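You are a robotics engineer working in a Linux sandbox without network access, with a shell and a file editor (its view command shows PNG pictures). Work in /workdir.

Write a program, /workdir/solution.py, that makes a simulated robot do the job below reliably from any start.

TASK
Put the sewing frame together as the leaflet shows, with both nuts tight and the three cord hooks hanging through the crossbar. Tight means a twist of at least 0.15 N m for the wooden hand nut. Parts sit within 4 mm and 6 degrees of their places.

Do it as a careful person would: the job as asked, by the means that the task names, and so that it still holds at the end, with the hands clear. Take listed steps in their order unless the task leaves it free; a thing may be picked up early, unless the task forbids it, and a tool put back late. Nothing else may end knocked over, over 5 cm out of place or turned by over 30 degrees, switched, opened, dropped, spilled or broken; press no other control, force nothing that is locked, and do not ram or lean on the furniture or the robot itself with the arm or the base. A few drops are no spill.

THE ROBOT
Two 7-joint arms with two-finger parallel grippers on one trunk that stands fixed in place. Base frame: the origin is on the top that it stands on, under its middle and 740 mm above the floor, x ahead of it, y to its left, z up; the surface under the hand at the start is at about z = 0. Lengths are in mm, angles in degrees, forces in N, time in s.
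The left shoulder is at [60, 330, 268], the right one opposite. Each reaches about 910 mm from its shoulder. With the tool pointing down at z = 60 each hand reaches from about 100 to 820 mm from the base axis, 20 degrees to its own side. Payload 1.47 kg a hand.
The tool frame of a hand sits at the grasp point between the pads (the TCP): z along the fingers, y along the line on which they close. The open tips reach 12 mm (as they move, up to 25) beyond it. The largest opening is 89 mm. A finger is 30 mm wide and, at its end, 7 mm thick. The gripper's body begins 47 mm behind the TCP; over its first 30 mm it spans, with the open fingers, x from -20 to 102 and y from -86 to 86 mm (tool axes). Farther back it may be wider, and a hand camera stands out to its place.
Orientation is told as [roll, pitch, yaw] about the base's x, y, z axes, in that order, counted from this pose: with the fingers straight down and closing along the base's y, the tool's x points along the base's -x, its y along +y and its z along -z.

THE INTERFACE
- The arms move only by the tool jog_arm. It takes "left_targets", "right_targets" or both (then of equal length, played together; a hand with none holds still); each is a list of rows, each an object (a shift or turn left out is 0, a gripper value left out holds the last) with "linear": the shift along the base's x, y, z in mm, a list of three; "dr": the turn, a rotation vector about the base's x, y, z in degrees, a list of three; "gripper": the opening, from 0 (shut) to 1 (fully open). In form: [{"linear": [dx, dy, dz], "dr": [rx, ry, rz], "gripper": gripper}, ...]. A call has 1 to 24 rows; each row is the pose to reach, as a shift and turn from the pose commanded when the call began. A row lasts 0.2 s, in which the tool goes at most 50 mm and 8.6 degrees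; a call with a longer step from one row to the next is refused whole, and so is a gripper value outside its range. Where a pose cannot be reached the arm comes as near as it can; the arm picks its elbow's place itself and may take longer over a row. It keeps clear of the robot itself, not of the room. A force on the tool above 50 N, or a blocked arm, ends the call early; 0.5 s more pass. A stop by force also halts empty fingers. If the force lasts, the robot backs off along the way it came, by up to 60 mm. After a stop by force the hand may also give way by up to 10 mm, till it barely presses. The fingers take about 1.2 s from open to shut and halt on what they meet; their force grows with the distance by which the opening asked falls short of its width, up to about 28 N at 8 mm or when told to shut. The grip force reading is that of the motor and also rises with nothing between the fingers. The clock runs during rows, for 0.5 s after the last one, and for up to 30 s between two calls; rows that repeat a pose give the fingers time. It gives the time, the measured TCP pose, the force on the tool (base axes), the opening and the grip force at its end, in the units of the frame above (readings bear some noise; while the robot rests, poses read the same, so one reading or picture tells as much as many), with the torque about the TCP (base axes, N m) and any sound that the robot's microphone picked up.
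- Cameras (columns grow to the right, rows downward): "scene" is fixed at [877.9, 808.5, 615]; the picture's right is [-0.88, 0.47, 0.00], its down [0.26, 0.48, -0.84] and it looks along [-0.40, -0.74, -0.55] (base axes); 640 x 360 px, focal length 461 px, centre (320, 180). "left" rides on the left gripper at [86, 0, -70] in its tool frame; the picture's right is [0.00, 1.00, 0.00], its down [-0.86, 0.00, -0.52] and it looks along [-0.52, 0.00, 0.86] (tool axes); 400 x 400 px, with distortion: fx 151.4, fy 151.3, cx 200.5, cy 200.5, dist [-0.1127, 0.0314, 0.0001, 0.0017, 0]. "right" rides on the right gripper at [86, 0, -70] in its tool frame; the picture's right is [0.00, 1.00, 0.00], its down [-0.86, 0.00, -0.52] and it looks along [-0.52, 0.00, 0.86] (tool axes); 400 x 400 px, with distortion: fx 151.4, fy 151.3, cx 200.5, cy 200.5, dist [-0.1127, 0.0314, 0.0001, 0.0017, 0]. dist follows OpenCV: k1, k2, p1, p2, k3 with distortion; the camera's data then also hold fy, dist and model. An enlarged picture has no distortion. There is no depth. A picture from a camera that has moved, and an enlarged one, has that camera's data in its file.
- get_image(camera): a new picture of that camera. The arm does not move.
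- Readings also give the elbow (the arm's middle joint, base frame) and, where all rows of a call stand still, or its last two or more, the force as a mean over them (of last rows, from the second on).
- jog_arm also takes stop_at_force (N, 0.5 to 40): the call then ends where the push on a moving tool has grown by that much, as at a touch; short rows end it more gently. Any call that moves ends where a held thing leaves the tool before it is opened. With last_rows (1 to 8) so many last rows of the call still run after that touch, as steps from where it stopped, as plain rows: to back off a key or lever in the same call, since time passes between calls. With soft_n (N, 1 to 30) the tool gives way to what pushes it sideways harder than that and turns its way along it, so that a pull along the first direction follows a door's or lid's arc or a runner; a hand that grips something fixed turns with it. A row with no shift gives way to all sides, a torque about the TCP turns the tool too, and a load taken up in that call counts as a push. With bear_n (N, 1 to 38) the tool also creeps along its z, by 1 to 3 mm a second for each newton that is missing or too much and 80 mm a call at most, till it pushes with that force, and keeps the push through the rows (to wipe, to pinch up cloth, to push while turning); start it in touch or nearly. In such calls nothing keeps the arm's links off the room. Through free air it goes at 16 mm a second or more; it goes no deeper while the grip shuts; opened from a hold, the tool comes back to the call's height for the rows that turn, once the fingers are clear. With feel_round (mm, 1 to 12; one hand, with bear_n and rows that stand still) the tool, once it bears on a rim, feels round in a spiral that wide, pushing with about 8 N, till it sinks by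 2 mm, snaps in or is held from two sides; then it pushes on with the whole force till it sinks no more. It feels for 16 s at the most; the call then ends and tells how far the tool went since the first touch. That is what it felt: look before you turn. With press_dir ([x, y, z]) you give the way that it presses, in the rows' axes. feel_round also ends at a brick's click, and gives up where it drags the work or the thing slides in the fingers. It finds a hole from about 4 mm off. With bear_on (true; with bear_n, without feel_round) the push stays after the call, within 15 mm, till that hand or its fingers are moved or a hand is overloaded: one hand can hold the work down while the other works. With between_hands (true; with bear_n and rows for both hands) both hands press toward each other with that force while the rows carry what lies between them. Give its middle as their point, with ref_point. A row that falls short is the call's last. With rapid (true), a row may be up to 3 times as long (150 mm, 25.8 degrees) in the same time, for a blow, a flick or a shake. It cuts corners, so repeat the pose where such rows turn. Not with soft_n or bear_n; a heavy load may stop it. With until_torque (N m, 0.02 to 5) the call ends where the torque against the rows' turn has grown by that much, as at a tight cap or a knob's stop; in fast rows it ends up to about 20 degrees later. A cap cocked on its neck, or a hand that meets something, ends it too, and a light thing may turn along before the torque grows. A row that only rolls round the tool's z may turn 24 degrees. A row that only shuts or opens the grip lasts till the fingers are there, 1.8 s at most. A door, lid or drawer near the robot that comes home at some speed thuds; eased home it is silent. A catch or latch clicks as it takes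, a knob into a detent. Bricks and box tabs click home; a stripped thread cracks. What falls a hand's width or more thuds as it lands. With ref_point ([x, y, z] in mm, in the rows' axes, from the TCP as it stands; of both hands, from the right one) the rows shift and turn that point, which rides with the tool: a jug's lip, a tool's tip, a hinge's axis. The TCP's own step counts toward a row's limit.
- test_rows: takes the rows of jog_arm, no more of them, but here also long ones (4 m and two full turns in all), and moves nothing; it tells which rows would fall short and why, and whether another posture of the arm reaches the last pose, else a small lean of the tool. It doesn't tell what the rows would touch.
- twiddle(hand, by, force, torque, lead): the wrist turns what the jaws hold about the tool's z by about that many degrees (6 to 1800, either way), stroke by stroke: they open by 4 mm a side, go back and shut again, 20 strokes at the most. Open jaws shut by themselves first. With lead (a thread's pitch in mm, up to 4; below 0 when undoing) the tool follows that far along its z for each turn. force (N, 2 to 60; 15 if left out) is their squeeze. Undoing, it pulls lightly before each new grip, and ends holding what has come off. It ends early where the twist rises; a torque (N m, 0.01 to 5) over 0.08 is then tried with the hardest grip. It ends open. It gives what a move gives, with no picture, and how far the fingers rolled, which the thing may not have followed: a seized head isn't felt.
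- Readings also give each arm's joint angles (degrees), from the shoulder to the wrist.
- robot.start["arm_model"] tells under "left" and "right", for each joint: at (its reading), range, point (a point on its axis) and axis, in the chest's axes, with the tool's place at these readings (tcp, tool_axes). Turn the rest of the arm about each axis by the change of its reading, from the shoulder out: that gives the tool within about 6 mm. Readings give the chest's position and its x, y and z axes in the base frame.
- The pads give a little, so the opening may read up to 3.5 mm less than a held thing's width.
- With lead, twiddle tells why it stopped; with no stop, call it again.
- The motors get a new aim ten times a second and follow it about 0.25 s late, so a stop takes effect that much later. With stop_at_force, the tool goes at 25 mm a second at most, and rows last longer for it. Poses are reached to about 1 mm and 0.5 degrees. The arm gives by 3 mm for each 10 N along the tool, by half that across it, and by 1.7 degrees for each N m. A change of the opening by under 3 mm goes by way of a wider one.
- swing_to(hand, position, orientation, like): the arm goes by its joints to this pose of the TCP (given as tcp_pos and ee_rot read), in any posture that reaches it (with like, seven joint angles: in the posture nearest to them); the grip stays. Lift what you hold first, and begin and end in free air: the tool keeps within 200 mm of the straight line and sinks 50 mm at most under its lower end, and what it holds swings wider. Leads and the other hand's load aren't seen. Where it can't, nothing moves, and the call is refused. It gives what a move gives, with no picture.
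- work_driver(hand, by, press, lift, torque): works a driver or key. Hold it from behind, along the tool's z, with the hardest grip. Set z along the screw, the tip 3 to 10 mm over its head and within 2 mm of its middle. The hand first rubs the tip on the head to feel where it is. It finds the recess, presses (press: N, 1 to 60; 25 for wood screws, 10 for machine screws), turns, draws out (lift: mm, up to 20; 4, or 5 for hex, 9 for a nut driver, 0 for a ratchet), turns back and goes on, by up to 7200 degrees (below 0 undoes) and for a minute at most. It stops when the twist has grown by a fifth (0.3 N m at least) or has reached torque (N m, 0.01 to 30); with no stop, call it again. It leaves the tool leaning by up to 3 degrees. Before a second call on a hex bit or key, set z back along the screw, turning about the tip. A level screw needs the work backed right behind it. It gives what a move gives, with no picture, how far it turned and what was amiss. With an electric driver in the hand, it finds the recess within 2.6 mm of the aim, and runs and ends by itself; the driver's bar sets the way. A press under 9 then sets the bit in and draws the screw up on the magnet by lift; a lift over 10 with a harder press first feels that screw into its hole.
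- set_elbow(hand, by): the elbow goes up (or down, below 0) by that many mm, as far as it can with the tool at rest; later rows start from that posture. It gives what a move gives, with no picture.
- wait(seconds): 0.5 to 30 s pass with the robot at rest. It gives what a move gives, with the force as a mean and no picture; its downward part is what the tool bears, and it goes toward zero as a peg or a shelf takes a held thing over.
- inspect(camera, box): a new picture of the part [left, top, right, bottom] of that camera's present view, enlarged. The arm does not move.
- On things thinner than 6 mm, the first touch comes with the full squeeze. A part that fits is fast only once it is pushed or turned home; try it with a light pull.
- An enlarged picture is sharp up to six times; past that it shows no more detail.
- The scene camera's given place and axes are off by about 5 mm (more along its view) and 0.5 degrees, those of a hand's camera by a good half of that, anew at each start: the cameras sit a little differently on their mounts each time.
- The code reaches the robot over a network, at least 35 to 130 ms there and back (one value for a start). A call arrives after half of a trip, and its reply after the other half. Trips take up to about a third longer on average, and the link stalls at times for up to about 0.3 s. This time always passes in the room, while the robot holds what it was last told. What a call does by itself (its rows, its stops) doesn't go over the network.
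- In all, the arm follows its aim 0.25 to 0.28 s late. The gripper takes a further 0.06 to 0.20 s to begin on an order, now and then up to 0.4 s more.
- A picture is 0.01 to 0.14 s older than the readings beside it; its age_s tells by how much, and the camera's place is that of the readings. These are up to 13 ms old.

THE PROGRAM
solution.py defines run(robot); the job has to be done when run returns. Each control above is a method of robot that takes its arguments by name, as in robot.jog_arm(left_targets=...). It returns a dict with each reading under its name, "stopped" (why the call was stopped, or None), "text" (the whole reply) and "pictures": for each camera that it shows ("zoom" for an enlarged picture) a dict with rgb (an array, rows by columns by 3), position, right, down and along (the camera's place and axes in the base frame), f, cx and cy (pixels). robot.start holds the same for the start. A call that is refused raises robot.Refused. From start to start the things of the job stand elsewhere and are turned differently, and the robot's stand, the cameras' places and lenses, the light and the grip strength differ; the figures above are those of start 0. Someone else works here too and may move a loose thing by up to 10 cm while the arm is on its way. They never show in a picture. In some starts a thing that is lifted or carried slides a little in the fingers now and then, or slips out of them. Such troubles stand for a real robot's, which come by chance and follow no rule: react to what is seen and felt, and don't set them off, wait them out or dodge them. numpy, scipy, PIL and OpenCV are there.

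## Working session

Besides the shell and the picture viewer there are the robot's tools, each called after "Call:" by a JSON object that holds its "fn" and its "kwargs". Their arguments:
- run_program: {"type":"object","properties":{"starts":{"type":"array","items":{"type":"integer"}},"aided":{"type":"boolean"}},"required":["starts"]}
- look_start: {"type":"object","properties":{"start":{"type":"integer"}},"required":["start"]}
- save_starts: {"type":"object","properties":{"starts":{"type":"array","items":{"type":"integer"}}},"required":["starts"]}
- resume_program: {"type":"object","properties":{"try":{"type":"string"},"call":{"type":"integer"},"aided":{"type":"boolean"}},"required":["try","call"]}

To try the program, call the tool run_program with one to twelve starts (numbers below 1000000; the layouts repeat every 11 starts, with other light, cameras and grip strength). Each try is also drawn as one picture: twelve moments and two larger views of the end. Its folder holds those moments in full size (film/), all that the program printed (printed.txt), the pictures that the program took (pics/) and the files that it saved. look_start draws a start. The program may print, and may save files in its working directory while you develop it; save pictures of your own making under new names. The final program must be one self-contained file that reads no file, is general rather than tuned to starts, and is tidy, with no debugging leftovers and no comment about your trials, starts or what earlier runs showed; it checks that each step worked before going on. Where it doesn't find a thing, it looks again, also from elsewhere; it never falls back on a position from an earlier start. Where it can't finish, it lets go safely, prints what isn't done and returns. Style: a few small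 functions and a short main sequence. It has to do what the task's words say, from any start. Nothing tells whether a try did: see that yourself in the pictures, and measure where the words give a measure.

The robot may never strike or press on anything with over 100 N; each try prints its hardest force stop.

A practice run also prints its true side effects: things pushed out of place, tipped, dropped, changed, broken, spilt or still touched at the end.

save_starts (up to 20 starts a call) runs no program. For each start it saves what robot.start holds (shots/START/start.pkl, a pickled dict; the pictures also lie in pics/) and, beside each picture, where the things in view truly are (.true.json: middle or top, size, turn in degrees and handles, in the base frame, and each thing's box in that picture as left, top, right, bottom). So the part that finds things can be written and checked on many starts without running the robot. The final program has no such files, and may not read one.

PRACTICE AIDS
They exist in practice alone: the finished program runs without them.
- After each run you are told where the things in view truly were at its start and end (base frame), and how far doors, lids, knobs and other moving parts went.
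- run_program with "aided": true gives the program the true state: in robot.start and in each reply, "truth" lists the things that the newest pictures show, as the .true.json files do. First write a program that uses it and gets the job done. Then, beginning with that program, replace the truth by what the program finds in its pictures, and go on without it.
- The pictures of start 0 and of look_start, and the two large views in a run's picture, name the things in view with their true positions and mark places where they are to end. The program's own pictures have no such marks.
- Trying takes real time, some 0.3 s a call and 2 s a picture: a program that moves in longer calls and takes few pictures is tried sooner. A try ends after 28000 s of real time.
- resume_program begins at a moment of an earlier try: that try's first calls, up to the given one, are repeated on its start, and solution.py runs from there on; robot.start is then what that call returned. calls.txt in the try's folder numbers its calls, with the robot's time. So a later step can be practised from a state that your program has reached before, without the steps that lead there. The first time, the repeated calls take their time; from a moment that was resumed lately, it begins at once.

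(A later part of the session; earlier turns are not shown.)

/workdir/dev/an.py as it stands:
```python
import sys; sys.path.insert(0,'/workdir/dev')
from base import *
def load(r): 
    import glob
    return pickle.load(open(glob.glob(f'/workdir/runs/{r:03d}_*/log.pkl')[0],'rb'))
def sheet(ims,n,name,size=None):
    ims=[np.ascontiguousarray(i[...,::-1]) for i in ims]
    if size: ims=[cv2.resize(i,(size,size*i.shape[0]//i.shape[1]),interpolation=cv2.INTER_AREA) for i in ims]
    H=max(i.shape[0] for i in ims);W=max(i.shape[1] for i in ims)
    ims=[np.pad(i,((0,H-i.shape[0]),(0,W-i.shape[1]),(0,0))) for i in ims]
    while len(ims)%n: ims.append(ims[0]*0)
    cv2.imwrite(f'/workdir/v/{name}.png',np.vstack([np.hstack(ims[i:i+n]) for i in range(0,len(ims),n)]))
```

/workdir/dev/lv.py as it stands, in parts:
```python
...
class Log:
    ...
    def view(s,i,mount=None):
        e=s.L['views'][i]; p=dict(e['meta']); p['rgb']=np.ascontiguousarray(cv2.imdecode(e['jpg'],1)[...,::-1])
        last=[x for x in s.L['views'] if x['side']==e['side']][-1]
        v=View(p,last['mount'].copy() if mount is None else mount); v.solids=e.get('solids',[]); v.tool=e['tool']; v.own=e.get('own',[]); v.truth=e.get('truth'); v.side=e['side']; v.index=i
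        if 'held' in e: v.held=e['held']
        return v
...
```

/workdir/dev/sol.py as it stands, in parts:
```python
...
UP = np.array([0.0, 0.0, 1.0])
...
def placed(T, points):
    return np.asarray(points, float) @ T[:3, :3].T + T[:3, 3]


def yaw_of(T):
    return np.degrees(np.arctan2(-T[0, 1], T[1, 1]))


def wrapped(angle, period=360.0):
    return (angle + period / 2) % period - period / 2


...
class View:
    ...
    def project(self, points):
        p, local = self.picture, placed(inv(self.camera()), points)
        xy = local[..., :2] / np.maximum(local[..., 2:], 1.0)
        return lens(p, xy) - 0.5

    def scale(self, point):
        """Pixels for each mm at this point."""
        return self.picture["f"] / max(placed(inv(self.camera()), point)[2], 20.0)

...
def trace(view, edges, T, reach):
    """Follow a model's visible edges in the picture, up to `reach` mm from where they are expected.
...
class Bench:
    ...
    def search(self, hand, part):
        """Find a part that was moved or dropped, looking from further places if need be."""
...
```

```bash
cd /workdir/dev; cat tr.sh ev2.sh; N=22 python rep.py 037 2>&1 | cut -c1-220 | head -80
```

```text
#!/bin/sh
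# tr.sh RUN START [width]
cut -c1-${3:-260} /workdir/runs/$(printf %03d $1)_start$2/trace.txt | sed 's/array//g; s/np.float64//g; s/  */ /g'
#!/bin/sh
sh tr.sh $1 $2 300 | grep -E "==== cord|INJ|held thing|PIN True|TROUBLE|CLOSE|DRAG|LABFAIL|limit|seat cord|grasp cord|PUTBACK" | sed 's/ *INJECTED.*/ INJ/; s/stopped in row.*held thing.*/SLIP/; s/ c[0-9]* v/ v/; s/TRUE-est/T-e/; s/F \[[^]]*\]//; s/PIN True \([a-z ]*\).*->/PIN \1/; s/cord hook/hook/; s/moved \[[^]]*\]//; s/\(CLOSE.*\) \[.*/\1/; s/\(seat hook [^ ]*\) \[[^]]*\]/\1/' | grep -v "slipped out" | cut -c1-120 | awk '!/====/ || $NF!=last {print} /====/{last=$NF}' | head -${3:-40}
--- 79 2585.2 fenF upr upr col col cro han han cor cor cor cor cor cor cor cor cor
    898.5 c386 v91 . jog l [] [536.1, 316.0, 156.9] F [0.6, 0.0, 0.4] stopped in row 11 (left hand): the held thing left the tool; the commanded pose is now the measured one
    900.2 c387 v91 TROUBLE the cord hook slipped out of the fingers
    901.4 c388 v91 SEARCH cord hook [536.1 315.3 80.7] rpy[0. 0. 0.4]
    933.3 c396 v95 PIN True cord hook L [476. 329.7 12. ] rpy[ 0. 0. -62.4] -> L [476. 329.7 12. ] rpy[ 0. 0. -62.3]
    955.0 c404 v97 CLOSE True left cord hook w 3.9 F [-0.7, -0.6, -0.1] [ 0.5 -0. -0.4 0.2 0. -0.1]
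    968.2 c411 v99 MEET left 90 refined by [ 0.2 1.9 -1.7 0.4 -0.1 -0.2]
    977.6 c416 v99 CLOSE True right cord hook w 19.6 F [0.0, -0.4, 0.5] [ 0.1 -0.5 0.4 -0. 0.2 0.2]
    990.8 c421 v99 . jog r [] [517.7, -165.9, 403.0] F [-0.9, 2.5, -0.2] stopped in row 9 (right hand): the held thing left the tool; the commanded pose is now the measured one {
    992.5 c422 v99 TROUBLE the cord hook slipped out of the fingers
    993.5 c423 v99 SEARCH cord hook [ 517.4 -166.9 326.2] rpy[ 0.1 0.2 -47.8]
   1023.9 c431 v103 PIN False cord hook [ 463.7 -107.3 48. ] rpy[0. 0. 0.] ->
   1043.4 c438 v106 PIN False cord hook [ 436.4 -162.9 12. ] rpy[0. 0. 0.] ->
   1061.1 c444 v109 PIN False cord hook [ 379. -353.1 12. ] rpy[0. 0. 0.] ->
   1100.2 c452 v113 PIN False cord hook [ 436. -277.7 0. ] rpy[0. 0. 0.] ->
   1118.7 c458 v116 PIN False cord hook [ 456.8 -177. 27. ] rpy[0. 0. 0.] ->
   1136.5 c464 v119 PIN False cord hook L [ 643. -377.1 12. ] rpy[ 0. 0. 88.1] ->
   1154.7 c470 v122 PIN False cord hook L [468.8 -92.1 48. ] rpy[ 0. 0. -179.5] ->
   1191.3 c478 v126 PIN False cord hook L [469.4 -81.3 48. ] rpy[ 0. 0. -178.3] ->
   1211.5 c486 v129 PIN False cord hook L [308.1 76.5 12. ] rpy[ 0. 0. -179.9] ->
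   1229.2 c492 v132 PIN False cord hook L [337.4 64.4 48. ] rpy[0. 0. 2.7] ->
   1256.8 c496 v134 TROUBLE the cord hook is nowhere to be seen
   1273.5 c497 v134 SEARCH cord hook [ 517.4 -166.9 326.2] rpy[ 0.1 0.2 -47.8]
--- 80 962.4 fen uprF upr col col cro han han cor cor cor
    392.3 c215 v67 MISS l hand nut 10 [452.5 231.2 12. ] 0.0
    394.2 c217 v68 MISS l hand nut 15 [452.5 231.2 12. ] 0.0
    394.2 c217 v68 SEARCH hand nut [452.5 231.2 12. ] rpy[0. 0. 0.]
    409.5 c225 v72 PIN True hand nut [494.4 266.5 12. ] rpy[ 0. 0. 54.8] -> [494.4 266.8 12. ] rpy[ 0. 0. 54.4]
--- 81 988.9 fen upr upr col col cro han han cor cor cor cor
    133.8 c57 v31 FELT 5.7
    381.5 c200 v69 grasp hand nut 0.76 moved [-0.3 0.1 -7.5 0. -1.1 -0. ] w 33.7 yaw -59.7
    774.8 c295 v79 . jog l [] [531.3, 228.0, 169.8] F [-0.3, -0.5, -1.9] stopped in row 11 (left hand): the held thing left the tool; the commanded pose is now the measured one {
    776.5 c296 v79 TROUBLE the cord hook slipped out of the fingers
    777.5 c297 v79 SEARCH cord hook [531.1 228.7 93.8] rpy[0. 0.6 0. ]
    810.0 c305 v83 PIN True cord hook L [466.7 240.6 0. ] rpy[ 0. 0. -56.3] -> L [470.7 240.3 12. ] rpy[ 0. 0. -57.9]
    836.0 c316 v85 CLOSE True left cord hook w 4.0 F [0.2, 0.4, 0.5] [-0.4 -0.2 0.5 -0.1 0. -0.5]
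    850.5 c324 v87 MEET left 90 refined by [-1.1 1.1 -1.3 -1.5 0.9 0.8]
    857.4 c327 v87 CLOSE True right cord hook w 19.6 F [0.6, -0.6, 0.6] [-0. 0.3 0.2 -0.2 -0.1 -0.3]
    872.1 c334 v89 grasp cord hook 0.64 moved [ 1.5 -1.2 2.2 1.3 1.2 27.7] w 19.4 yaw -27.8
--- 82 883.1 fen upr upr col col cro han han cor cor cor
--- 83 903.1 fen upr upr col col cro han han cor cor cor
--- 84 925.0 fen upr upr col col cro han han cor cor cor
--- 85 911.4 fenF upr uprF col col cro han han cor cor cor
--- 86 906.8 fen upr upr col col cro han han cor cor cor
--- 87 1025.5 fenF upr!! upr!!FF!!F!!F!!F!!F!!F!!F!!F!!FFFFF upr col col col col colFFFFFFFFFFFFFF colFFFFFFFFFFF!FFF colFFFFFFFFFFFFFF
    404.2 c232 v47 TROUBLE the upright does not go into its place
    412.6 c237 v48 FELT 9.2
    414.9 c241 v51 grasp upright 0.53 moved [-8.1 0.1 -0.2 -0.1 -2.1 0. ] w 11.7 yaw -0.1
    455.8 c263 v54 . jog l [] [461.5, 133.7, 258.7] F [0.9, 0.9, 2.5] stopped in row 16 (left hand): the held thing left the tool; the commanded pose is now the measured one {'he
    457.4 c264 v54 TROUBLE the collar slipped out of the fingers
    458.6 c265 v54 SEARCH collar [462.3 133.3 232.6] rpy[-0.2 -0.5 0.3]
    471.7 c273 v58 PIN True collar [482.4 47.4 12. ] rpy[0. 0. 0.] -> [482.2 47.5 12. ] rpy[0. 0. 0.]
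    492.7 c281 v59 SEARCH collar [527. 47.5 12. ] rpy[0. 0. 0.]
    494.6 c282 v59 TROUBLE the left hand did not get there: None
    495.6 c283 v59 SEARCH collar [527. 47.5 12. ] rpy[0. 0. 0.]
    508.7 c291 v63 PIN True collar [500.9 45.3 12. ] rpy[0. 0. 0.] -> [500.2 45.4 12. ] rpy[0. 0. 0.]
    532.2 c299 v64 SEARCH collar [545.4 45.5 12. ] rpy[0. 0. 0.]
    547.4 c307 v68 PIN True collar [516.2 43.4 12. ] rpy[0. 0. 0.] -> [516. 43.4 12. ] rpy[0. 0. 0.]
    569.9 c315 v69 SEARCH collar [560.6 43.4 12. ] rpy[0. 0. 0.]
    585.1 c323 v73 PIN True collar [515.9 43.6 12. ] rpy[0. 0. 0.] -> [515.9 43.6 12. ] rpy[0. 0. 0.]
    607.7 c331 v74 SEARCH collar [560.6 43.5 12. ] rpy[0. 0. 0.]
    622.8 c339 v78 PIN True collar [516.2 42.8 12. ] rpy[0. 0. 0.] -> [515.9 42.8 12. ] rpy[0. 0. 0.]
    628.5 c341 v79 TROUBLE there is no room to grip the collar
    631.3 c344 v80 TROUBLE there is no room to grip the collar
    754.8 c439 v85 TROUBLE the collar does not go into its place
    887.4 c525 v88 TROUBLE the collar does not go into its place
    888.6 c526 v88 PUTBACK
--- 88 1023.4 fen upr upr col col cro han han cor cor cor cor
    134.0 c59 v31 FELT 1.7
    397.9 c223 v69 grasp hand nut 0.78 moved [-0.9 -0.5 -3.2 0. 0. -0. ] w 33.6 yaw 59.7
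    848.4 c359 v85 TROUBLE the cord hook slipped out of the fingers
    849.5 c360 v85 SEARCH cord hook [496. 130.1 240.9] rpy[ 0.1 -0. -0. ]
    883.7 c368 v89 PIN True cord hook L [503. 174.1 12. ] rpy[ 0. 0. 64.5] -> L [502.7 173.8 12. ] rpy[ 0. 0. 63.6]
    908.1 c377 v91 CLOSE True left cord hook w 4.0 F [0.0, -0.8, 0.5] [-0.3 0. -0.5 -0.1 0.1 -0.2]
    924.0 c385 v93 MEET left -90 refined by [-0.4 2.2 -1.3 0. -0.1 -0.3]
    932.8 c390 v93 CLOSE True right cord hook w 19.7 F [-0.2, -0.4, 0.5] [ 0.1 -0.5 0.1 0. -0.1 -0. ]
    948.5 c397 v95 grasp cord hook 0.72 moved [-1.3 -0.1 -0.6 -0.2 -1.4 12.1] w 19.7 yaw -12.2
    971.1 c411 v97 seat cord hook -0.1 [-0.6 2.5 -0.1 0.7 -0. 0. ]
    999.8 c426 v101 grasp cord hook 0.71 moved [-1. -1.3 3.5 1. -1. 5.1] w 19.3 yaw -5.1
--- 89 877.9 fen upr upr col col cro han han cor cor cor
```

```bash
cd /workdir/dev; sh tr.sh 037 87 200 | head -150
```

```text
cut: /workdir/runs/031_start87/trace.txt: No such file or directory
```

```bash
cd /workdir/dev; sh tr.sh 37 87 190 | head -120
```

```text
 12.2 c11 v5 sight l frame bed 20 [398.2 125.8 12. ] 0.2
 12.2 c12 v6 sight l crossbar 20 [539. 125.7 20. ] 0.2
 12.2 c13 v7 sight l hook rack 20 [351.8 372. 12. ] 0.1
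 12.2 c14 v8 sight l cord hook 10 [352. 326.6 27. ] 0.1
 12.2 c15 v9 sight l cord hook 10 [351.7 371.9 27. ] 0.1
 12.2 c16 v10 sight l cord hook 10 [351.6 417.3 27. ] 0.1
 12.2 c17 v11 sight r stand 20 [ 390.3 -118.1 12. ] -0.4
 12.2 c18 v12 sight r upright 10 [ 389.9 -157.9 16. ] -0.4
 12.2 c19 v13 sight r upright 10 [389.9 -77.3 16. ] -0.4
 12.2 c20 v14 sight l fence strip 20 [538.1 371.6 12. ] 0.3
 12.2 c21 v15 sight l collar 20 [514.4 -81.2 12. ] -0.0
 12.2 c22 v16 sight r collar 20 [ 515.6 -157.8 12. ] -0.0
 12.2 c23 v17 sight l hand nut 20 [452.3 412.5 12. ] -0.0
 12.2 c24 v18 sight l hand nut 20 [452.4 331.8 12. ] 0.7
 65.7 c26 v19 sight r frame bed 15 [399.9 126.1 12. ] -0.1
 83.0 c34 v23 mount right [-2.52, 0.54, 0.63, -0.06, 0.32, 0.19] [398.9 127. 12. ] rpy[ 0. 0. -0.2]
 94.1 c39 v24 sight l frame bed 15 [398.2 127. 12. ] 0.2
 111.5 c47 v28 mount left [1.07, -0.0, 2.1, 0.29, -0.14, -0.08] [398.4 126.5 12. ] rpy[0. 0. 0.2]
 111.5 c47 v28 ==== fence strip 0
 116.3 c49 v29 sight l fence strip 15 [538.3 371.6 12. ] 0.2
 120.5 c52 v30 sight l fence strip 10 [538.2 371.5 12. ] 0.2
 130.3 c58 v31 sight l frame bed 8 [398.7 126.8 12. ] 0.2
 134.7 c59 v31 . jog l [4] [382.4, 126.2, 85.1] F [-0.9, 0.1, 0.5] 
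 136.8 c60 v31 felt 0.0
 139.0 c62 v32 sight l frame bed 8 [398.3 126.5 12. ] 0.2
 139.0 c63 v33 grasp fence strip 0.71 moved [ 0.1 0.2 0. 0. 0. -0.2] w 12.0 yaw 0.2 
 148.9 c69 v33 . jog l [4] [434.6, 126.9, 85.0] F [-0.2, -0.3, -0.7] 
 148.9 c69 v33 lowered False 10.3 [1.4 0.2] from [ 0.2 -0.4]
 155.8 c74 v33 . jog l [5] [432.6, 126.3, 76.1] F [-0.1, -0.1, -0.2] 
 155.8 c74 v33 lowered True 1.5 [-0.6 -0.5] from [0.1 0.5]
 162.1 c78 v34 seat fence strip -0.0 [ 0.3 -0.3 -0. -0. -0. -0. ] 
 162.1 c78 v34 ==== upright 112.0
 165.4 c80 v35 sight l upright 15 [388.6 -78.7 16. ] -0.4
 168.7 c83 v36 sight l upright 10 [388.4 -78.5 16. ] -0.4
 183.2 c90 v37 sight l frame bed 8 [399. 126.6 12. ] 0.2
 187.8 c91 v37 . jog l [4] [383.0, 217.5, 237.9] F [0.7, 0.9, 0.5] 
 189.9 c92 v37 felt 0.0
 192.1 c94 v38 sight l frame bed 8 [398.8 126.3 12. ] 0.2
 192.1 c96 v40 grasp upright 0.63 moved [-1.2 0. 0. -0.1 -0. -0. ] w 11.7 yaw 0.4 
 212.2 c108 v40 . jog l [5] [434.4, 239.4, 213.1] F [-0.7, 0.0, 0.2] 
 213.6 c109 v40 . jog l [8] [434.0, 239.6, 213.1] F [0.4, -0.3, 0.7] 
 215.1 c110 v40 . jog l [11] [434.0, 240.3, 213.2] F [0.6, 0.3, 1.0] 
 215.1 c110 v40 lowered True 3.9 [1.1 0.6] from [0.6 0.2]
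 217.6 c113 v41 seat upright 0.0 [ 0.3 0.5 0. 0.1 -0.2 -0. ] 
 217.6 c113 v41 ==== upright -112.0
 224.9 c117 v42 sight r upright 15 [ 388.8 -158. 16. ] -0.4
 228.7 c120 v43 sight r upright 10 [ 389. -158.1 16. ] -0.4
 239.7 c125 v44 sight r frame bed 8 [398.9 126.7 12. ] -0.1
 244.3 c126 v44 . jog r [4] [383.2, 37.1, 239.0] F [-0.8, 0.3, 1.4] 
 246.3 c127 v44 felt 0.0
 248.6 c129 v45 sight r frame bed 8 [399.3 127.2 12. ] -0.2
 248.6 c131 v47 grasp upright 0.56 moved [-0.9 -0.1 0. -0.2 -1.1 0. ] w 11.7 yaw 0.1 
 262.3 c137 v47 . jog r [5] [432.0, 16.5, 215.0] F [1.0, 0.1, 0.3] 
 263.7 c138 v47 . jog r [8] [432.4, 16.0, 215.0] F [1.1, -0.4, 0.9] 
 265.2 c139 v47 . jog r [11] [432.0, 15.5, 214.8] F [1.2, 1.2, 0.5] 
 265.2 c139 v47 lowered False 4.2 [ 1.2 -1.2] from [ 0.2 -0.2]
 274.1 c146 v47 . jog r [4] [430.9, 17.8, 241.4] F [1.2, 0.3, -0.7] 
 274.1 c146 v47 lowered False 30.9 [-0.2 0.1] from [-0.4 0.6]
 281.1 c150 v47 . jog r [5] [431.4, 16.2, 217.5] F [0.1, -0.1, 0.6] 
 282.6 c151 v47 . jog r [8] [431.9, 15.9, 217.4] F [0.5, 0.0, 0.8] 
 284.3 c152 v47 . jog r [11] [431.2, 15.7, 217.6] F [0.9, 0.0, 0.9] 
 284.3 c152 v47 lowered False 7.0 [-0.1 -0.2] from [-1.2 0. ]
 292.6 c156 v47 . jog r [5] [433.4, 15.9, 217.5] F [-0.2, 0.1, -0.2] 
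 293.9 c157 v47 . jog r [8] [433.7, 16.4, 217.5] F [0.2, -1.2, 0.9] 
 295.6 c158 v47 . jog r [11] [433.7, 16.2, 217.5] F [-0.6, -0.1, 1.1] 
 295.6 c158 v47 lowered False 6.9 [ 3.2 -0.6] from [ 0.9 -0.3]
 305.8 c164 v47 . jog r [5] [430.0, 17.9, 218.3] F [1.2, -2.0, -2.2] 
 307.3 c165 v47 . jog r [8] [430.5, 18.5, 217.5] F [0.1, -1.9, 0.0] 
 309.0 c166 v47 . jog r [11] [431.7, 18.2, 217.5] F [0.3, -2.1, 1.3] 
 309.0 c166 v47 lowered False 6.9 [0.4 0.9] from [-0.2 1.1]
 321.2 c174 v47 . jog r [5] [431.9, 15.7, 217.4] F [-0.4, 0.1, 0.3] 
 322.6 c175 v47 . jog r [8] [432.2, 15.5, 217.4] F [1.6, 0.7, 0.2] 
 324.3 c176 v47 . jog r [11] [432.6, 15.2, 217.2] F [0.9, 0.8, -0.3] 
 324.3 c176 v47 lowered False 6.6 [ 2.2 -1.3] from [ 1. -1.2]
 334.7 c182 v47 . jog r [5] [430.0, 16.0, 217.3] F [1.4, 0.4, 1.0] 
 336.1 c183 v47 . jog r [8] [429.9, 15.5, 217.3] F [1.6, 0.7, 0.7] 
 337.7 c184 v47 . jog r [11] [430.4, 15.8, 217.3] F [0.3, 1.0, 0.1] 
 337.7 c184 v47 lowered False 6.6 [-0.6 -0.5] from [-0.8 -0.9]
 347.6 c190 v47 . jog r [5] [432.4, 18.0, 220.8] F [-0.1, -1.3, -0.6] 
 349.0 c191 v47 . jog r [8] [432.8, 19.6, 220.7] F [-1.7, -2.3, -0.1] 
 350.8 c192 v47 . jog r [11] [433.9, 18.9, 217.3] F [0.2, -3.8, 0.6] 
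 350.8 c192 v47 lowered False 6.9 [2.2 0.3] from [0.7 0.7]
 358.0 c195 v47 . jog r [5] [432.9, 18.5, 217.1] F [-0.5, -2.1, 1.2] 
 359.3 c196 v47 . jog r [8] [433.5, 18.5, 217.2] F [-1.3, -2.2, 0.1] 
 360.9 c197 v47 . jog r [11] [433.8, 18.2, 217.1] F [-0.9, -1.6, 1.2] 
 360.9 c197 v47 lowered False 6.6 [2.4 0.6] from [1.8 1.2]
 368.6 c201 v47 . jog r [5] [431.7, 19.2, 221.0] F [-0.7, -1.2, -2.2] 
 370.1 c202 v47 . jog r [8] [432.8, 19.7, 220.6] F [-1.3, -2.3, 0.8] 
 371.8 c203 v47 . jog r [11] [432.1, 20.0, 217.3] F [-0.9, -2.2, -1.8] 
 371.8 c203 v47 lowered False 6.9 [1.7 1.1] from [0.3 2.1]
 380.6 c210 v47 . jog r [4] [427.7, 15.9, 244.9] F [-0.5, 1.0, 0.8] 
 380.6 c210 v47 lowered False 34.3 [-2.8 0.5] from [-1.4 1.4]
 388.1 c217 v47 . jog r [4] [427.9, 14.1, 245.0] F [-0.1, -1.0, 0.9] 
 388.1 c217 v47 lowered False 34.5 [-1.7 -0.9] from [-0.9 -1.2]
 395.7 c224 v47 . jog r [4] [428.7, 12.2, 244.9] F [0.1, -0.1, 1.2] 
 395.7 c224 v47 lowered False 34.8 [ 1.8 -1.4] from [ 1.7 -1.9]
 403.2 c231 v47 . jog r [4] [428.9, 12.8, 244.6] F [-0.4, -0.5, 1.6] 
 403.2 c231 v47 lowered False 34.7 [ 3.5 -0.6] from [ 3.5 -1. ]
 404.2 c232 v47 TROUBLE the upright does not go into its place
 405.2 c233 v47 ==== upright -112.0
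 407.0 c235 v48 sight r frame bed 8 [399. 128. 12.] -0.2
 410.6 c236 v48 . jog r [4] [380.6, 40.0, 248.2] F [0.2, 0.7, 0.6] 
 412.6 c237 v48 FELT 9.2
 414.9 c239 v49 sight r frame bed 8 [399. 128.3 12. ] -0.2
 414.9 c241 v51 grasp upright 0.53 moved [-8.1 0.1 -0.2 -0.1 -2.1 0. ] w 11.7 yaw -0.1 
 430.5 c249 v51 . jog r [5] [432.2, 15.3, 220.1] F [-0.3, 0.3, 0.4] 
 430.5 c249 v51 lowered True 0.2 [ 1.8 -1.2] from [-0.1 -0.3]
 432.9 c252 v52 seat upright -0.0 [-0.1 -0.2 -0. -0.1 -0. 0. ] 
 432.9 c252 v52 ==== collar 112.0
 445.2 c257 v53 sight l collar 15 [513.3 -78. 12. ] -0.0
 448.7 c260 v54 sight l collar 10 [513.2 -78.2 12. ] -0.0
 455.8 c263 v54 . jog l [] [461.5, 133.7, 258.7] F [0.9, 0.9, 2.5] stopped in row 16 (left hand): the held thing left the tool; the commanded pose is now the measured one {'heard': 'thud'
 457.4 c264 v54 TROUBLE the collar slipped out of the fingers
 458.6 c265 v54 ==== collar 112.0
 458.6 c265 v54 SEARCH collar [462.3 133.3 232.6] rpy[-0.2 -0.5 0.3]
 471.7 c273 v58 PIN True collar [482.4 47.4 12. ] rpy[0. 0. 0.] -> [482.2 47.5 12. ] rpy[0. 0. 0.] 
 478.1 c275 v59 sight l collar 15 [482. 47.5 12. ] -0.0
 478.1 c275 v59 DRAG collar [482. 47.5 12. ] rpy[0. 0. 0.]
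 485.5 c278 v59 . jog l [3] [489.7, 48.7, 50.9] F [-1.0, 0.6, -0.4] 
 488.7 c279 v59 . jog l [5, [0, 0, -1]] [527.2, 47.1, 47.2] F [-14.3, 2.3, 5.2] None 
```

View /workdir/runs/037_start87/film.png

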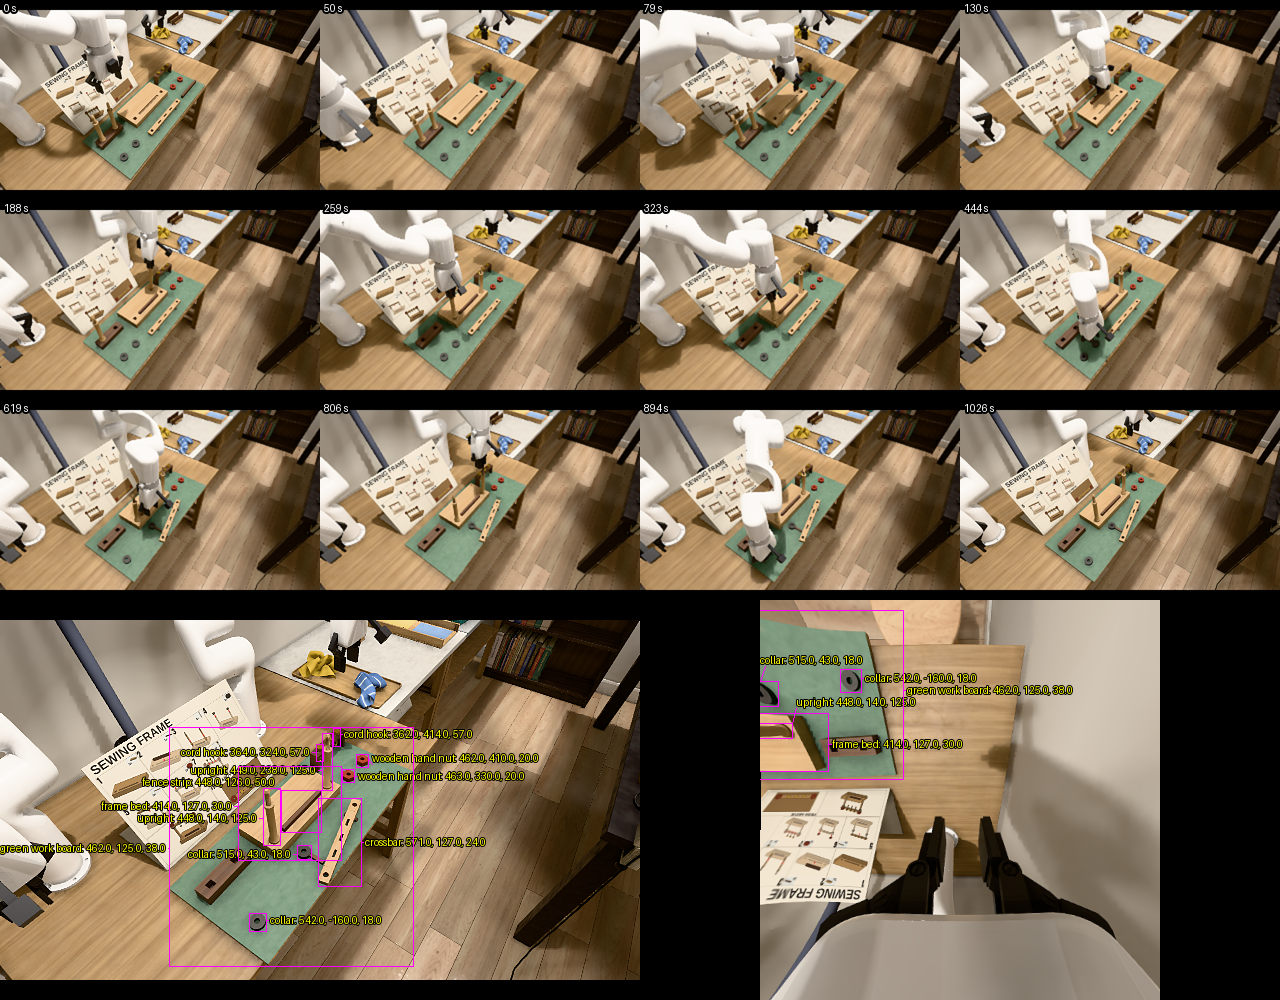

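```bash
cd /workdir/dev; sh tr.sh 37 87 190 | sed -n '121,175p'; sh tr.sh 37 87 190 | grep -n -E "grasp|tip|MISS|====|PUTBACK" | tail -32; cat lv.py
```

```text
 492.7 c281 v59 SEARCH collar [527. 47.5 12. ] rpy[0. 0. 0.]
 494.6 c282 v59 TROUBLE the left hand did not get there: None
 495.6 c283 v59 ==== collar 112.0
 495.6 c283 v59 SEARCH collar [527. 47.5 12. ] rpy[0. 0. 0.]
 508.7 c291 v63 PIN True collar [500.9 45.3 12. ] rpy[0. 0. 0.] -> [500.2 45.4 12. ] rpy[0. 0. 0.] 
 515.1 c293 v64 sight l collar 15 [500.4 45.5 12. ] -0.0
 515.1 c293 v64 DRAG collar [500.4 45.5 12. ] rpy[0. 0. 0.]
 525.0 c296 v64 . jog l [3] [500.8, 46.6, 47.5] F [-0.4, -0.1, 0.6] 
 528.2 c297 v64 . jog l [5, [0, 0, -1]] [545.7, 47.1, 44.4] F [-0.9, 0.9, 1.4] None 
 532.2 c299 v64 SEARCH collar [545.4 45.5 12. ] rpy[0. 0. 0.]
 547.4 c307 v68 PIN True collar [516.2 43.4 12. ] rpy[0. 0. 0.] -> [516. 43.4 12. ] rpy[0. 0. 0.] 
 553.1 c309 v69 sight l collar 15 [515.6 43.4 12. ] -0.0
 553.1 c309 v69 DRAG collar [515.6 43.4 12. ] rpy[0. 0. 0.]
 562.4 c312 v69 . jog l [3] [523.2, 43.5, 47.2] F [-0.5, -0.8, 0.1] 
 565.6 c313 v69 . jog l [5, [0, 0, -1]] [568.1, 43.2, 44.2] F [-3.5, 0.9, 5.5] None 
 569.9 c315 v69 SEARCH collar [560.6 43.4 12. ] rpy[0. 0. 0.]
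 585.1 c323 v73 PIN True collar [515.9 43.6 12. ] rpy[0. 0. 0.] -> [515.9 43.6 12. ] rpy[0. 0. 0.] 
 591.0 c325 v74 sight l collar 15 [515.6 43.5 12. ] -0.0
 591.0 c325 v74 DRAG collar [515.6 43.5 12. ] rpy[0. 0. 0.]
 600.3 c328 v74 . jog l [3] [524.0, 45.0, 47.3] F [-0.1, 0.6, 0.5] 
 603.5 c329 v74 . jog l [5, [0, 0, -1]] [569.1, 44.2, 44.4] F [-3.1, 1.2, 5.3] None 
 607.7 c331 v74 SEARCH collar [560.6 43.5 12. ] rpy[0. 0. 0.]
 622.8 c339 v78 PIN True collar [516.2 42.8 12. ] rpy[0. 0. 0.] -> [515.9 42.8 12. ] rpy[0. 0. 0.] 
 628.5 c341 v79 sight l collar 15 [515.9 42.9 12. ] -0.0
 628.5 c341 v79 DRAG collar [515.9 42.9 12. ] rpy[0. 0. 0.]
 628.5 c341 v79 TROUBLE there is no room to grip the collar
 629.9 c342 v79 ==== collar 112.0
 631.3 c344 v80 sight l collar 15 [516. 42.9 12. ] -0.0
 631.3 c344 v80 DRAG collar [516. 42.9 12. ] rpy[0. 0. 0.]
 631.3 c344 v80 TROUBLE there is no room to grip the collar
 632.8 c345 v80 ==== collar 112.0
 635.9 c347 v81 sight l collar 15 [ 531. -159.2 12. ] -0.0
 638.8 c350 v82 sight l collar 10 [ 530.5 -159.4 12. ] -0.0
 649.7 c356 v83 sight l frame bed 8 [398.4 124.9 12. ] 1.1
 649.7 c357 v84 grasp collar 0.72 moved [-0.4 0.2 -0. 0. -0.1 0. ] w 34.7 yaw -0.4 
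 649.7 c358 v85 tip 112.0 lean [0. 0. 0.]
 659.1 c363 v85 . jog l [4] [431.2, 238.0, 257.1] F [-0.7, 0.5, 0.3] 
 659.1 c363 v85 lowered False 46.1 [ 0.2 -0.4] from [-0.1 -0.3]
 667.7 c370 v85 . jog l [4] [431.8, 237.2, 257.0] F [0.0, -0.3, -0.3] 
 667.7 c370 v85 lowered False 46.0 [ 0.8 -1.1] from [ 0.3 -0.4]
 676.3 c377 v85 . jog l [4] [431.4, 238.7, 256.8] F [-0.2, -0.5, -0.2] 
 676.3 c377 v85 lowered False 45.8 [0.5 0.3] from [-0.8 -0.2]
 683.9 c383 v85 . jog l [4] [432.8, 238.3, 257.0] F [-0.3, -0.7, 0.3] 
 683.9 c383 v85 lowered False 45.9 [ 1.7 -0. ] from [1.4 0.4]
 691.3 c389 v85 . jog l [4] [430.6, 239.3, 256.9] F [0.7, 0.3, -0.4] 
 691.3 c389 v85 lowered False 45.8 [-0.5 1. ] from [-0.3 1.3]
 695.8 c392 v85 . jog l [4] [432.0, 237.2, 257.1] F [0.4, -0.4, 0.4] 
 695.8 c392 v85 lowered False 46.0 [ 0.9 -1.1] from [ 0.7 -1. ]
 704.5 c399 v85 . jog l [4] [430.8, 237.0, 257.0] F [-1.0, 0.6, 0.7] 
 704.5 c399 v85 lowered False 46.0 [-0.2 -1.4] from [-1. -1.4]
 710.9 c404 v85 . jog l [4] [432.7, 238.8, 257.1] F [-0.1, 0.1, 0.4] 
 710.9 c404 v85 lowered False 46.1 [1.7 0.4] from [0.9 0.7]
 719.1 c411 v85 . jog l [4] [433.6, 239.3, 257.2] F [0.2, -0.3, 0.5] 
 719.1 c411 v85 lowered False 46.2 [2.6 0.9] from [2.2 1.6]
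 727.6 c418 v85 . jog l [4] [432.0, 241.3, 257.2] F [0.1, 0.2, 1.0] 
19: 111.5 c47 v28 ==== fence strip 0
26: 139.0 c63 v33 grasp fence strip 0.71 moved [ 0.1 0.2 0. 0. 0. -0.2] w 12.0 yaw 0.2 
32: 162.1 c78 v34 ==== upright 112.0
39: 192.1 c96 v40 grasp upright 0.63 moved [-1.2 0. 0. -0.1 -0. -0. ] w 11.7 yaw 0.4 
45: 217.6 c113 v41 ==== upright -112.0
52: 248.6 c131 v47 grasp upright 0.56 moved [-0.9 -0.1 0. -0.2 -1.1 0. ] w 11.7 yaw 0.1 
100: 405.2 c233 v47 ==== upright -112.0
105: 414.9 c241 v51 grasp upright 0.53 moved [-8.1 0.1 -0.2 -0.1 -2.1 0. ] w 11.7 yaw -0.1 
109: 432.9 c252 v52 ==== collar 112.0
114: 458.6 c265 v54 ==== collar 112.0
123: 495.6 c283 v59 ==== collar 112.0
147: 629.9 c342 v79 ==== collar 112.0
151: 632.8 c345 v80 ==== collar 112.0
155: 649.7 c357 v84 grasp collar 0.72 moved [-0.4 0.2 -0. 0. -0.1 0. ] w 34.7 yaw -0.4 
156: 649.7 c358 v85 tip 112.0 lean [0. 0. 0.]
186: 756.0 c440 v85 ==== collar 112.0
188: 757.4 c443 v87 grasp collar 0.73 moved [-0. 0. 0. 0. 0.1 0. ] w 34.7 yaw 1.0 
189: 757.4 c444 v88 tip 112.0 lean [0. 0. 0.]
220: 888.6 c526 v88 PUTBACK
222: 899.2 c530 v88 ==== collar 112.0
233: 915.3 c543 v92 grasp collar 0.72 moved [ 0.3 0.2 -0. -0. 0.1 0. ] w 34.6 yaw 1.0 
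234: 915.3 c544 v93 tip 112.0 lean [0. 0. 0.]
265:1006.4 c614 v93 PUTBACK
import sys,pickle,glob
sys.path.insert(0,'/workdir/dev')
from sol import *
from an import sheet
np.set_printoptions(precision=2,suppress=True,linewidth=200)
KINDS={k.name:k for k in [*COUNTS,POST,HOOK]}; KINDS.update({f'L{i}':k for i,k in enumerate(LYING)})
class Log:
    def __init__(s,run,start):
        s.dir=f'/workdir/runs/{run:03d}_start{start}'; s.L=pickle.load(open(s.dir+'/log.pkl','rb')); s.fits=s.L['fits']; s.calls=s.L['calls']
    def view(s,i,mount=None):
        e=s.L['views'][i]; p=dict(e['meta']); p['rgb']=np.ascontiguousarray(cv2.imdecode(e['jpg'],1)[...,::-1])
        last=[x for x in s.L['views'] if x['side']==e['side']][-1]
        v=View(p,last['mount'].copy() if mount is None else mount); v.solids=e.get('solids',[]); v.tool=e['tool']; v.own=e.get('own',[]); v.truth=e.get('truth'); v.side=e['side']; v.index=i
        if 'held' in e: v.held=e['held']
        return v
    def show(s,idx,name='a',n=5,size=400,overlay=True):
        ims=[]
        for i in idx:
            v=s.view(i); im=v.picture['rgb'].copy(); tag=''
            for t,k,T,vs in s.fits:
                if i in vs and overlay:
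                    tag=t+' '+k; v.own=KINDS[k].solid if k in('upright','cord hook') else []; im=draw(v,POST_TIP if k=='tip' else np.vstack([KINDS[k].edges,*(KINDS[k].hidden if t=='grasp' else [])]),T,im)
            cv2.putText(im,f'{i} {tag}',(3,14),0,.5,(255,0,0),1,cv2.LINE_AA); ims.append(im)
        sheet(ims,n,name,size)
def draw(v,edges,T,im=None):
    im=v.picture['rgb'].copy() if im is None else im
    pts,f,a,seen=trace(v,edges,T,.4)
    for u,s in zip(v.project(placed(T,pts)),seen): cv2.circle(im,(int(u[0]*16),int(u[1]*16)),18,(0,0,255) if s else (255,0,255),-1,cv2.LINE_AA,4)
    return im
def D(T):
    e=Rotation.from_matrix(T[:3,:3]).as_euler('xyz',degrees=True); return f"{T[:3,3].round(1)} rpy{e.round(1)}"
def G(T): return D(T@np.diag([-1.,1,-1,1]))
if __name__=='__main__':
    a=sys.argv; Log(int(a[1]),int(a[2])).show([int(x) for x in a[3:]],n=min(5,len(a)-3))
```

```bash
cd /workdir/runs; for r in 028 029 030 037; do echo "run $r: $(cat ${r}_start*/trace.txt | grep -o 'TROUBLE the [a-z ]* slipped' | sort | uniq -c | tr '\n' ';')"; done; echo; echo "tip fallback:"; grep -c "lean \[0. 0. 0.\]" 0{28,29,30,37}_start*/trace.txt | grep -v ":0"; echo; echo "hook swivels measured (|.|>0.05) in undropped/dropped:"; grep "grasp cord hook" 0{28,29,30,37}_start*/trace.txt | sed 's/\/trace.txt: */ /; s/  */ /g; s/\[ /[/' | awk '{s=$0; sub(/.*moved \[/,"",s); sub(/\].*/,"",s); n=split(s,a," "); if (a[n]>1||a[n]<-1) print}' | cut -c1-140; grep -h "grasp cord hook" 0{28,29,30,37}_start*/trace.txt | wc -l; echo "upright swivels:"; grep "grasp upright" 0{28,29,30,37}_start*/trace.txt | sed 's/\/trace.txt: */ /; s/  */ /g; s/\[ /[/' | awk '{s=$0; sub(/.*moved \[/,"",s); sub(/\].*/,"",s); n=split(s,a," "); if (a[n]>1||a[n]<-1) print}' | cut -c1-140
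```

```text
run 028: 
run 029:       1 TROUBLE the cord hook slipped;      1 TROUBLE the crossbar slipped;      2 TROUBLE the upright slipped;
run 030:       1 TROUBLE the collar slipped;      1 TROUBLE the cord hook slipped;      2 TROUBLE the crossbar slipped;      3 TROUBLE the fence strip slipped;
run 037:       1 TROUBLE the collar slipped;      5 TROUBLE the cord hook slipped;

tip fallback:
037_start87/trace.txt:3

hook swivels measured (|.|>0.05) in undropped/dropped:
030_start58 837.0 c333 v89 grasp cord hook 0.76 moved [-0.9 -1.1 -0.3 0.6 -1. 5. ] w 19.2 yaw -4.7 
037_start81 872.1 c334 v89 grasp cord hook 0.64 moved [1.5 -1.2 2.2 1.3 1.2 27.7] w 19.4 yaw -27.8 
037_start88 948.5 c397 v95 grasp cord hook 0.72 moved [-1.3 -0.1 -0.6 -0.2 -1.4 12.1] w 19.7 yaw -12.2 
037_start88 999.8 c426 v101 grasp cord hook 0.71 moved [-1. -1.3 3.5 1. -1. 5.1] w 19.3 yaw -5.1 
037_start90 960.3 c378 v100 grasp cord hook 0.66 moved [0.2 -0.2 0.5 0.1 0.2 11.2] w 19.7 yaw -11.2 
131
upright swivels:
028_start47 172.0 c89 v40 grasp upright 0.57 moved [-0.2 0.3 0. 0.1 0.5 1.3] w 11.5 yaw -1.2 
028_start47 214.6 c115 v47 grasp upright 0.59 moved [-0.9 0.2 -0. -0.1 -0. 1.1] w 11.6 yaw -1.0 
029_start58 191.6 c98 v40 grasp upright 0.12 moved [13.3 -1.8 -0.5 1.1 3.7 18. ] w 11.0 yaw -17.7 
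029_start59 314.2 c146 v60 grasp upright 0.58 moved [-0.7 -0.1 0. -0.1 0.4 1.3] w 11.6 yaw -1.0 
030_start58 299.9 c142 v55 grasp upright 0.62 moved [0.2 0.4 0. -0.1 0.3 1.9] w 11.6 yaw -1.4 
037_start85 195.6 c100 v40 grasp upright 0.6 moved [-0.2 0.4 0. -0.1 0.2 1.2] w 11.6 yaw -1.1 
```

```bash
cd /workdir/dev; cat > t37.py <<'E'
import re,glob
for f in sorted(glob.glob('/workdir/runs/0[23]*_start*/trace.txt')):
    last=None
    for l in open(f):
        if 'slipped out' in l and 'cord hook' in l: last='x'
        m=re.search(r'SEARCH cord hook \[([^\]]*)\]',l)
        if m and last=='x': last=[float(x) for x in m.group(1).split()]
        m=re.search(r'PIN True cord hook.*-> *(L?) *\[([^\]]*)\] rpy\[([^\]]*)\]',l)
        if isinstance(last,list) and (m or 'nowhere' in l):
            if m:
                p=[float(x) for x in m.group(2).split()]
                print(f[14:25],'from',[round(x) for x in last],'to',[round(x) for x in p],m.group(1),'d',round(p[0]-last[0]),round(p[1]-last[1]))
            else: print(f[14:25],'from',[round(x) for x in last],'NOWHERE')
            last=None
E
python t37.py
```

```text
022_start0/ from [385, 262, 264] NOWHERE
022_start0/ from [494, 126, 238] to [472, 195, 15] L d -22 69
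022_start0/ from [459, 238, 263] to [470, 291, 12] L d 10 53
022_start1/ from [496, -124, 239] to [572, -155, 12] L d 75 -31
022_start1/ from [425, 49, 265] to [443, 84, 12] L d 19 35
022_start1/ from [496, -23, 239] to [507, -31, 12] L d 11 -8
022_start2/ from [496, -25, 239] to [535, -24, 12] L d 39 1
022_start2/ from [506, -17, 236] to [524, -27, 12] L d 18 -10
022_start2/ from [436, 129, 267] to [301, 140, 12] L d -134 11
022_start2/ from [470, 118, 266] to [541, 278, 12] L d 71 159
022_start3/ from [378, 188, 262] to [355, 228, 27]  d -23 40
022_start3/ from [498, 28, 239] to [524, 26, 12] L d 26 -2
022_start3/ from [416, 218, 244] to [418, 270, 12] L d 2 52
022_start3/ from [432, 133, 270] to [543, 6, 12] L d 111 -128
022_start5/ from [461, -62, 244] to [388, -113, 51] L d -73 -51
022_start5/ from [496, -74, 239] to [503, -93, 12] L d 7 -20
022_start5/ from [386, 156, 204] to [404, 94, 12] L d 18 -62
022_start6/ from [448, 58, 246] to [536, 97, 14] L d 88 39
022_start6/ from [497, 25, 240] to [512, 27, 12] L d 15 2
022_start6/ from [484, 103, 239] to [502, 94, 12] L d 18 -9
027_start7/ from [434, -74, 160] NOWHERE
029_start64 from [497, -24, 238] to [487, -37, 11]  d -9 -14
030_start70 from [354, 227, 69] to [353, 228, 27]  d -1 1
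035_start0/ from [460, 143, 241] to [532, 136, 14] L d 73 -7
035_start0/ from [485, 145, 244] to [357, 114, 48] L d -128 -31
035_start0/ from [401, 338, 226] to [398, 326, 12] L d -3 -12
035_start1/ from [426, 2, 266] NOWHERE
035_start1/ from [460, -12, 265] to [549, -9, 15] L d 89 3
035_start1/ from [494, -25, 238] to [488, -24, 12]  d -6 1
035_start2/ from [457, 40, 244] NOWHERE
035_start2/ from [483, 46, 241] NOWHERE
035_start2/ from [388, 257, 204] to [352, 320, 27]  d -36 64
035_start3/ from [497, -20, 238] to [530, -19, 12] L d 33 1
035_start3/ from [449, 108, 266] NOWHERE
035_start3/ from [448, 155, 265] to [477, 190, 12] L d 30 35
035_start4/ from [390, 165, 264] to [374, 324, 33]  d -16 160
035_start4/ from [403, 190, 265] NOWHERE
035_start4/ from [483, 98, 267] to [533, 159, 12] L d 50 61
035_start5/ from [400, 42, 266] to [404, 102, 12] L d 4 59
035_start5/ from [496, -72, 239] to [518, -58, 14] L d 22 14
035_start5/ from [496, -24, 238] to [471, -94, 14] L d -26 -70
036_start10 from [524, 261, 169] to [553, 336, 12] L d 29 75
036_start10 from [499, 154, 238] to [498, 176, 12] L d -1 22
036_start10 from [536, 414, 83] to [524, 428, 12] L d -12 14
036_start6/ from [535, 227, 83] to [558, 232, 12] L d 23 6
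036_start6/ from [442, 271, 140] to [439, 261, 14] L d -4 -11
036_start6/ from [471, 57, 319] to [483, 166, 13] L d 12 109
036_start6/ from [517, 198, 177] to [483, 166, 13] L d -34 -32
036_start7/ from [422, 126, 113] to [478, 185, 12] L d 56 59
036_start7/ from [483, 94, 279] to [508, 163, 12] L d 25 70
036_start7/ from [496, -74, 238] to [489, -67, 12]  d -8 6
036_start7/ from [535, 216, 85] to [524, 225, 12] L d -11 9
036_start8/ from [512, -11, 182] to [509, 40, 12] L d -4 50
036_start8/ from [535, 172, 84] to [526, 188, 12] L d -9 16
036_start8/ from [527, 169, 128] to [557, 342, 0] L d 30 173
036_start8/ from [514, -168, 313] NOWHERE
036_start9/ from [423, 225, 113] to [374, 231, 12] L d -49 6
036_start9/ from [495, 27, 239] to [487, 16, 12] L d -8 -11
036_start9/ from [466, 318, 86] to [379, 427, 3] L d -87 110
037_start79 from [536, 315, 81] to [476, 330, 12] L d -60 14
037_start79 from [517, -167, 326] NOWHERE
037_start81 from [531, 229, 94] to [471, 240, 12] L d -60 12
037_start88 from [496, 130, 241] to [503, 174, 12] L d 7 44
037_start90 from [497, 26, 239] to [527, 44, 12] L d 30 18
```

```bash
cd /workdir/dev; cat > t38.py <<'E'
from lv import *
import re
ims=[]; 
for run,starts in [(37,[81,88,90]),(36,[6,7,8,9,10]),(35,[0,1,2,3,4,5])]:
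    for s in starts:
        L=Log(run,s); met=False
        for t,k,T,vs in L.fits:
            if t=='meet' and k=='cord hook': met=True
            if t=='grasp' and k=='cord hook' and met:
                met=False
                v=L.view(vs[0]); tr=[x for x in v.truth or [] if 'cord hook' in x['name']]
                c=placed(T,UP*30); ty=None
                if tr:
                    x=min(tr,key=lambda x:norm(np.array(x['centre'])-c)); ty=round(wrapped(x['yaw']-90))
                u=v.project(placed(T,UP*12)); h=int(20*v.scale(c)); x0,y0=int(u[0]),int(u[1])
                im=np.pad(v.picture['rgb'],((h,h),(h,h),(0,0)))[y0:y0+2*h,x0:x0+2*h]
                im=cv2.resize(im,(240,240),interpolation=cv2.INTER_CUBIC)
                cv2.putText(im,f'{run}/{s} v{vs[0]} e{yaw_of(T):.0f} t{ty}',(3,14),0,.5,(255,0,0),1,cv2.LINE_AA); ims.append(im)
                print(run,s,vs[0],round(yaw_of(T)),ty,round(v.scale(c),1))
sheet(ims[:24],6,'a',240)
E
python t38.py
```

```text
37 81 88 -28 None 4.1
37 88 94 -12 None 4.1
37 90 99 -11 None 4.2
36 6 82 -8 -36 4.2
36 7 87 7 6 4.1
36 7 121 0 -2 4.1
36 8 76 13 11 4.2
36 8 90 -6 -11 4.2
36 9 174 7 49 4.1
36 9 204 5 16 4.1
36 10 76 -13 -15 4.1
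36 10 95 0 0 4.1
36 10 109 0 -1 4.1
35 0 93 0 -85 4.0
35 0 115 -13 -14 4.1
35 0 129 18 20 4.1
35 1 209 -27 -19 4.1
35 1 254 -3 2 4.1
35 3 81 0 -1 4.2
35 3 186 12 13 4.2
35 4 300 -10 -8 4.2
35 5 310 0 82 4.1
35 5 346 0 -91 4.1
35 5 404 0 5 4.2
```

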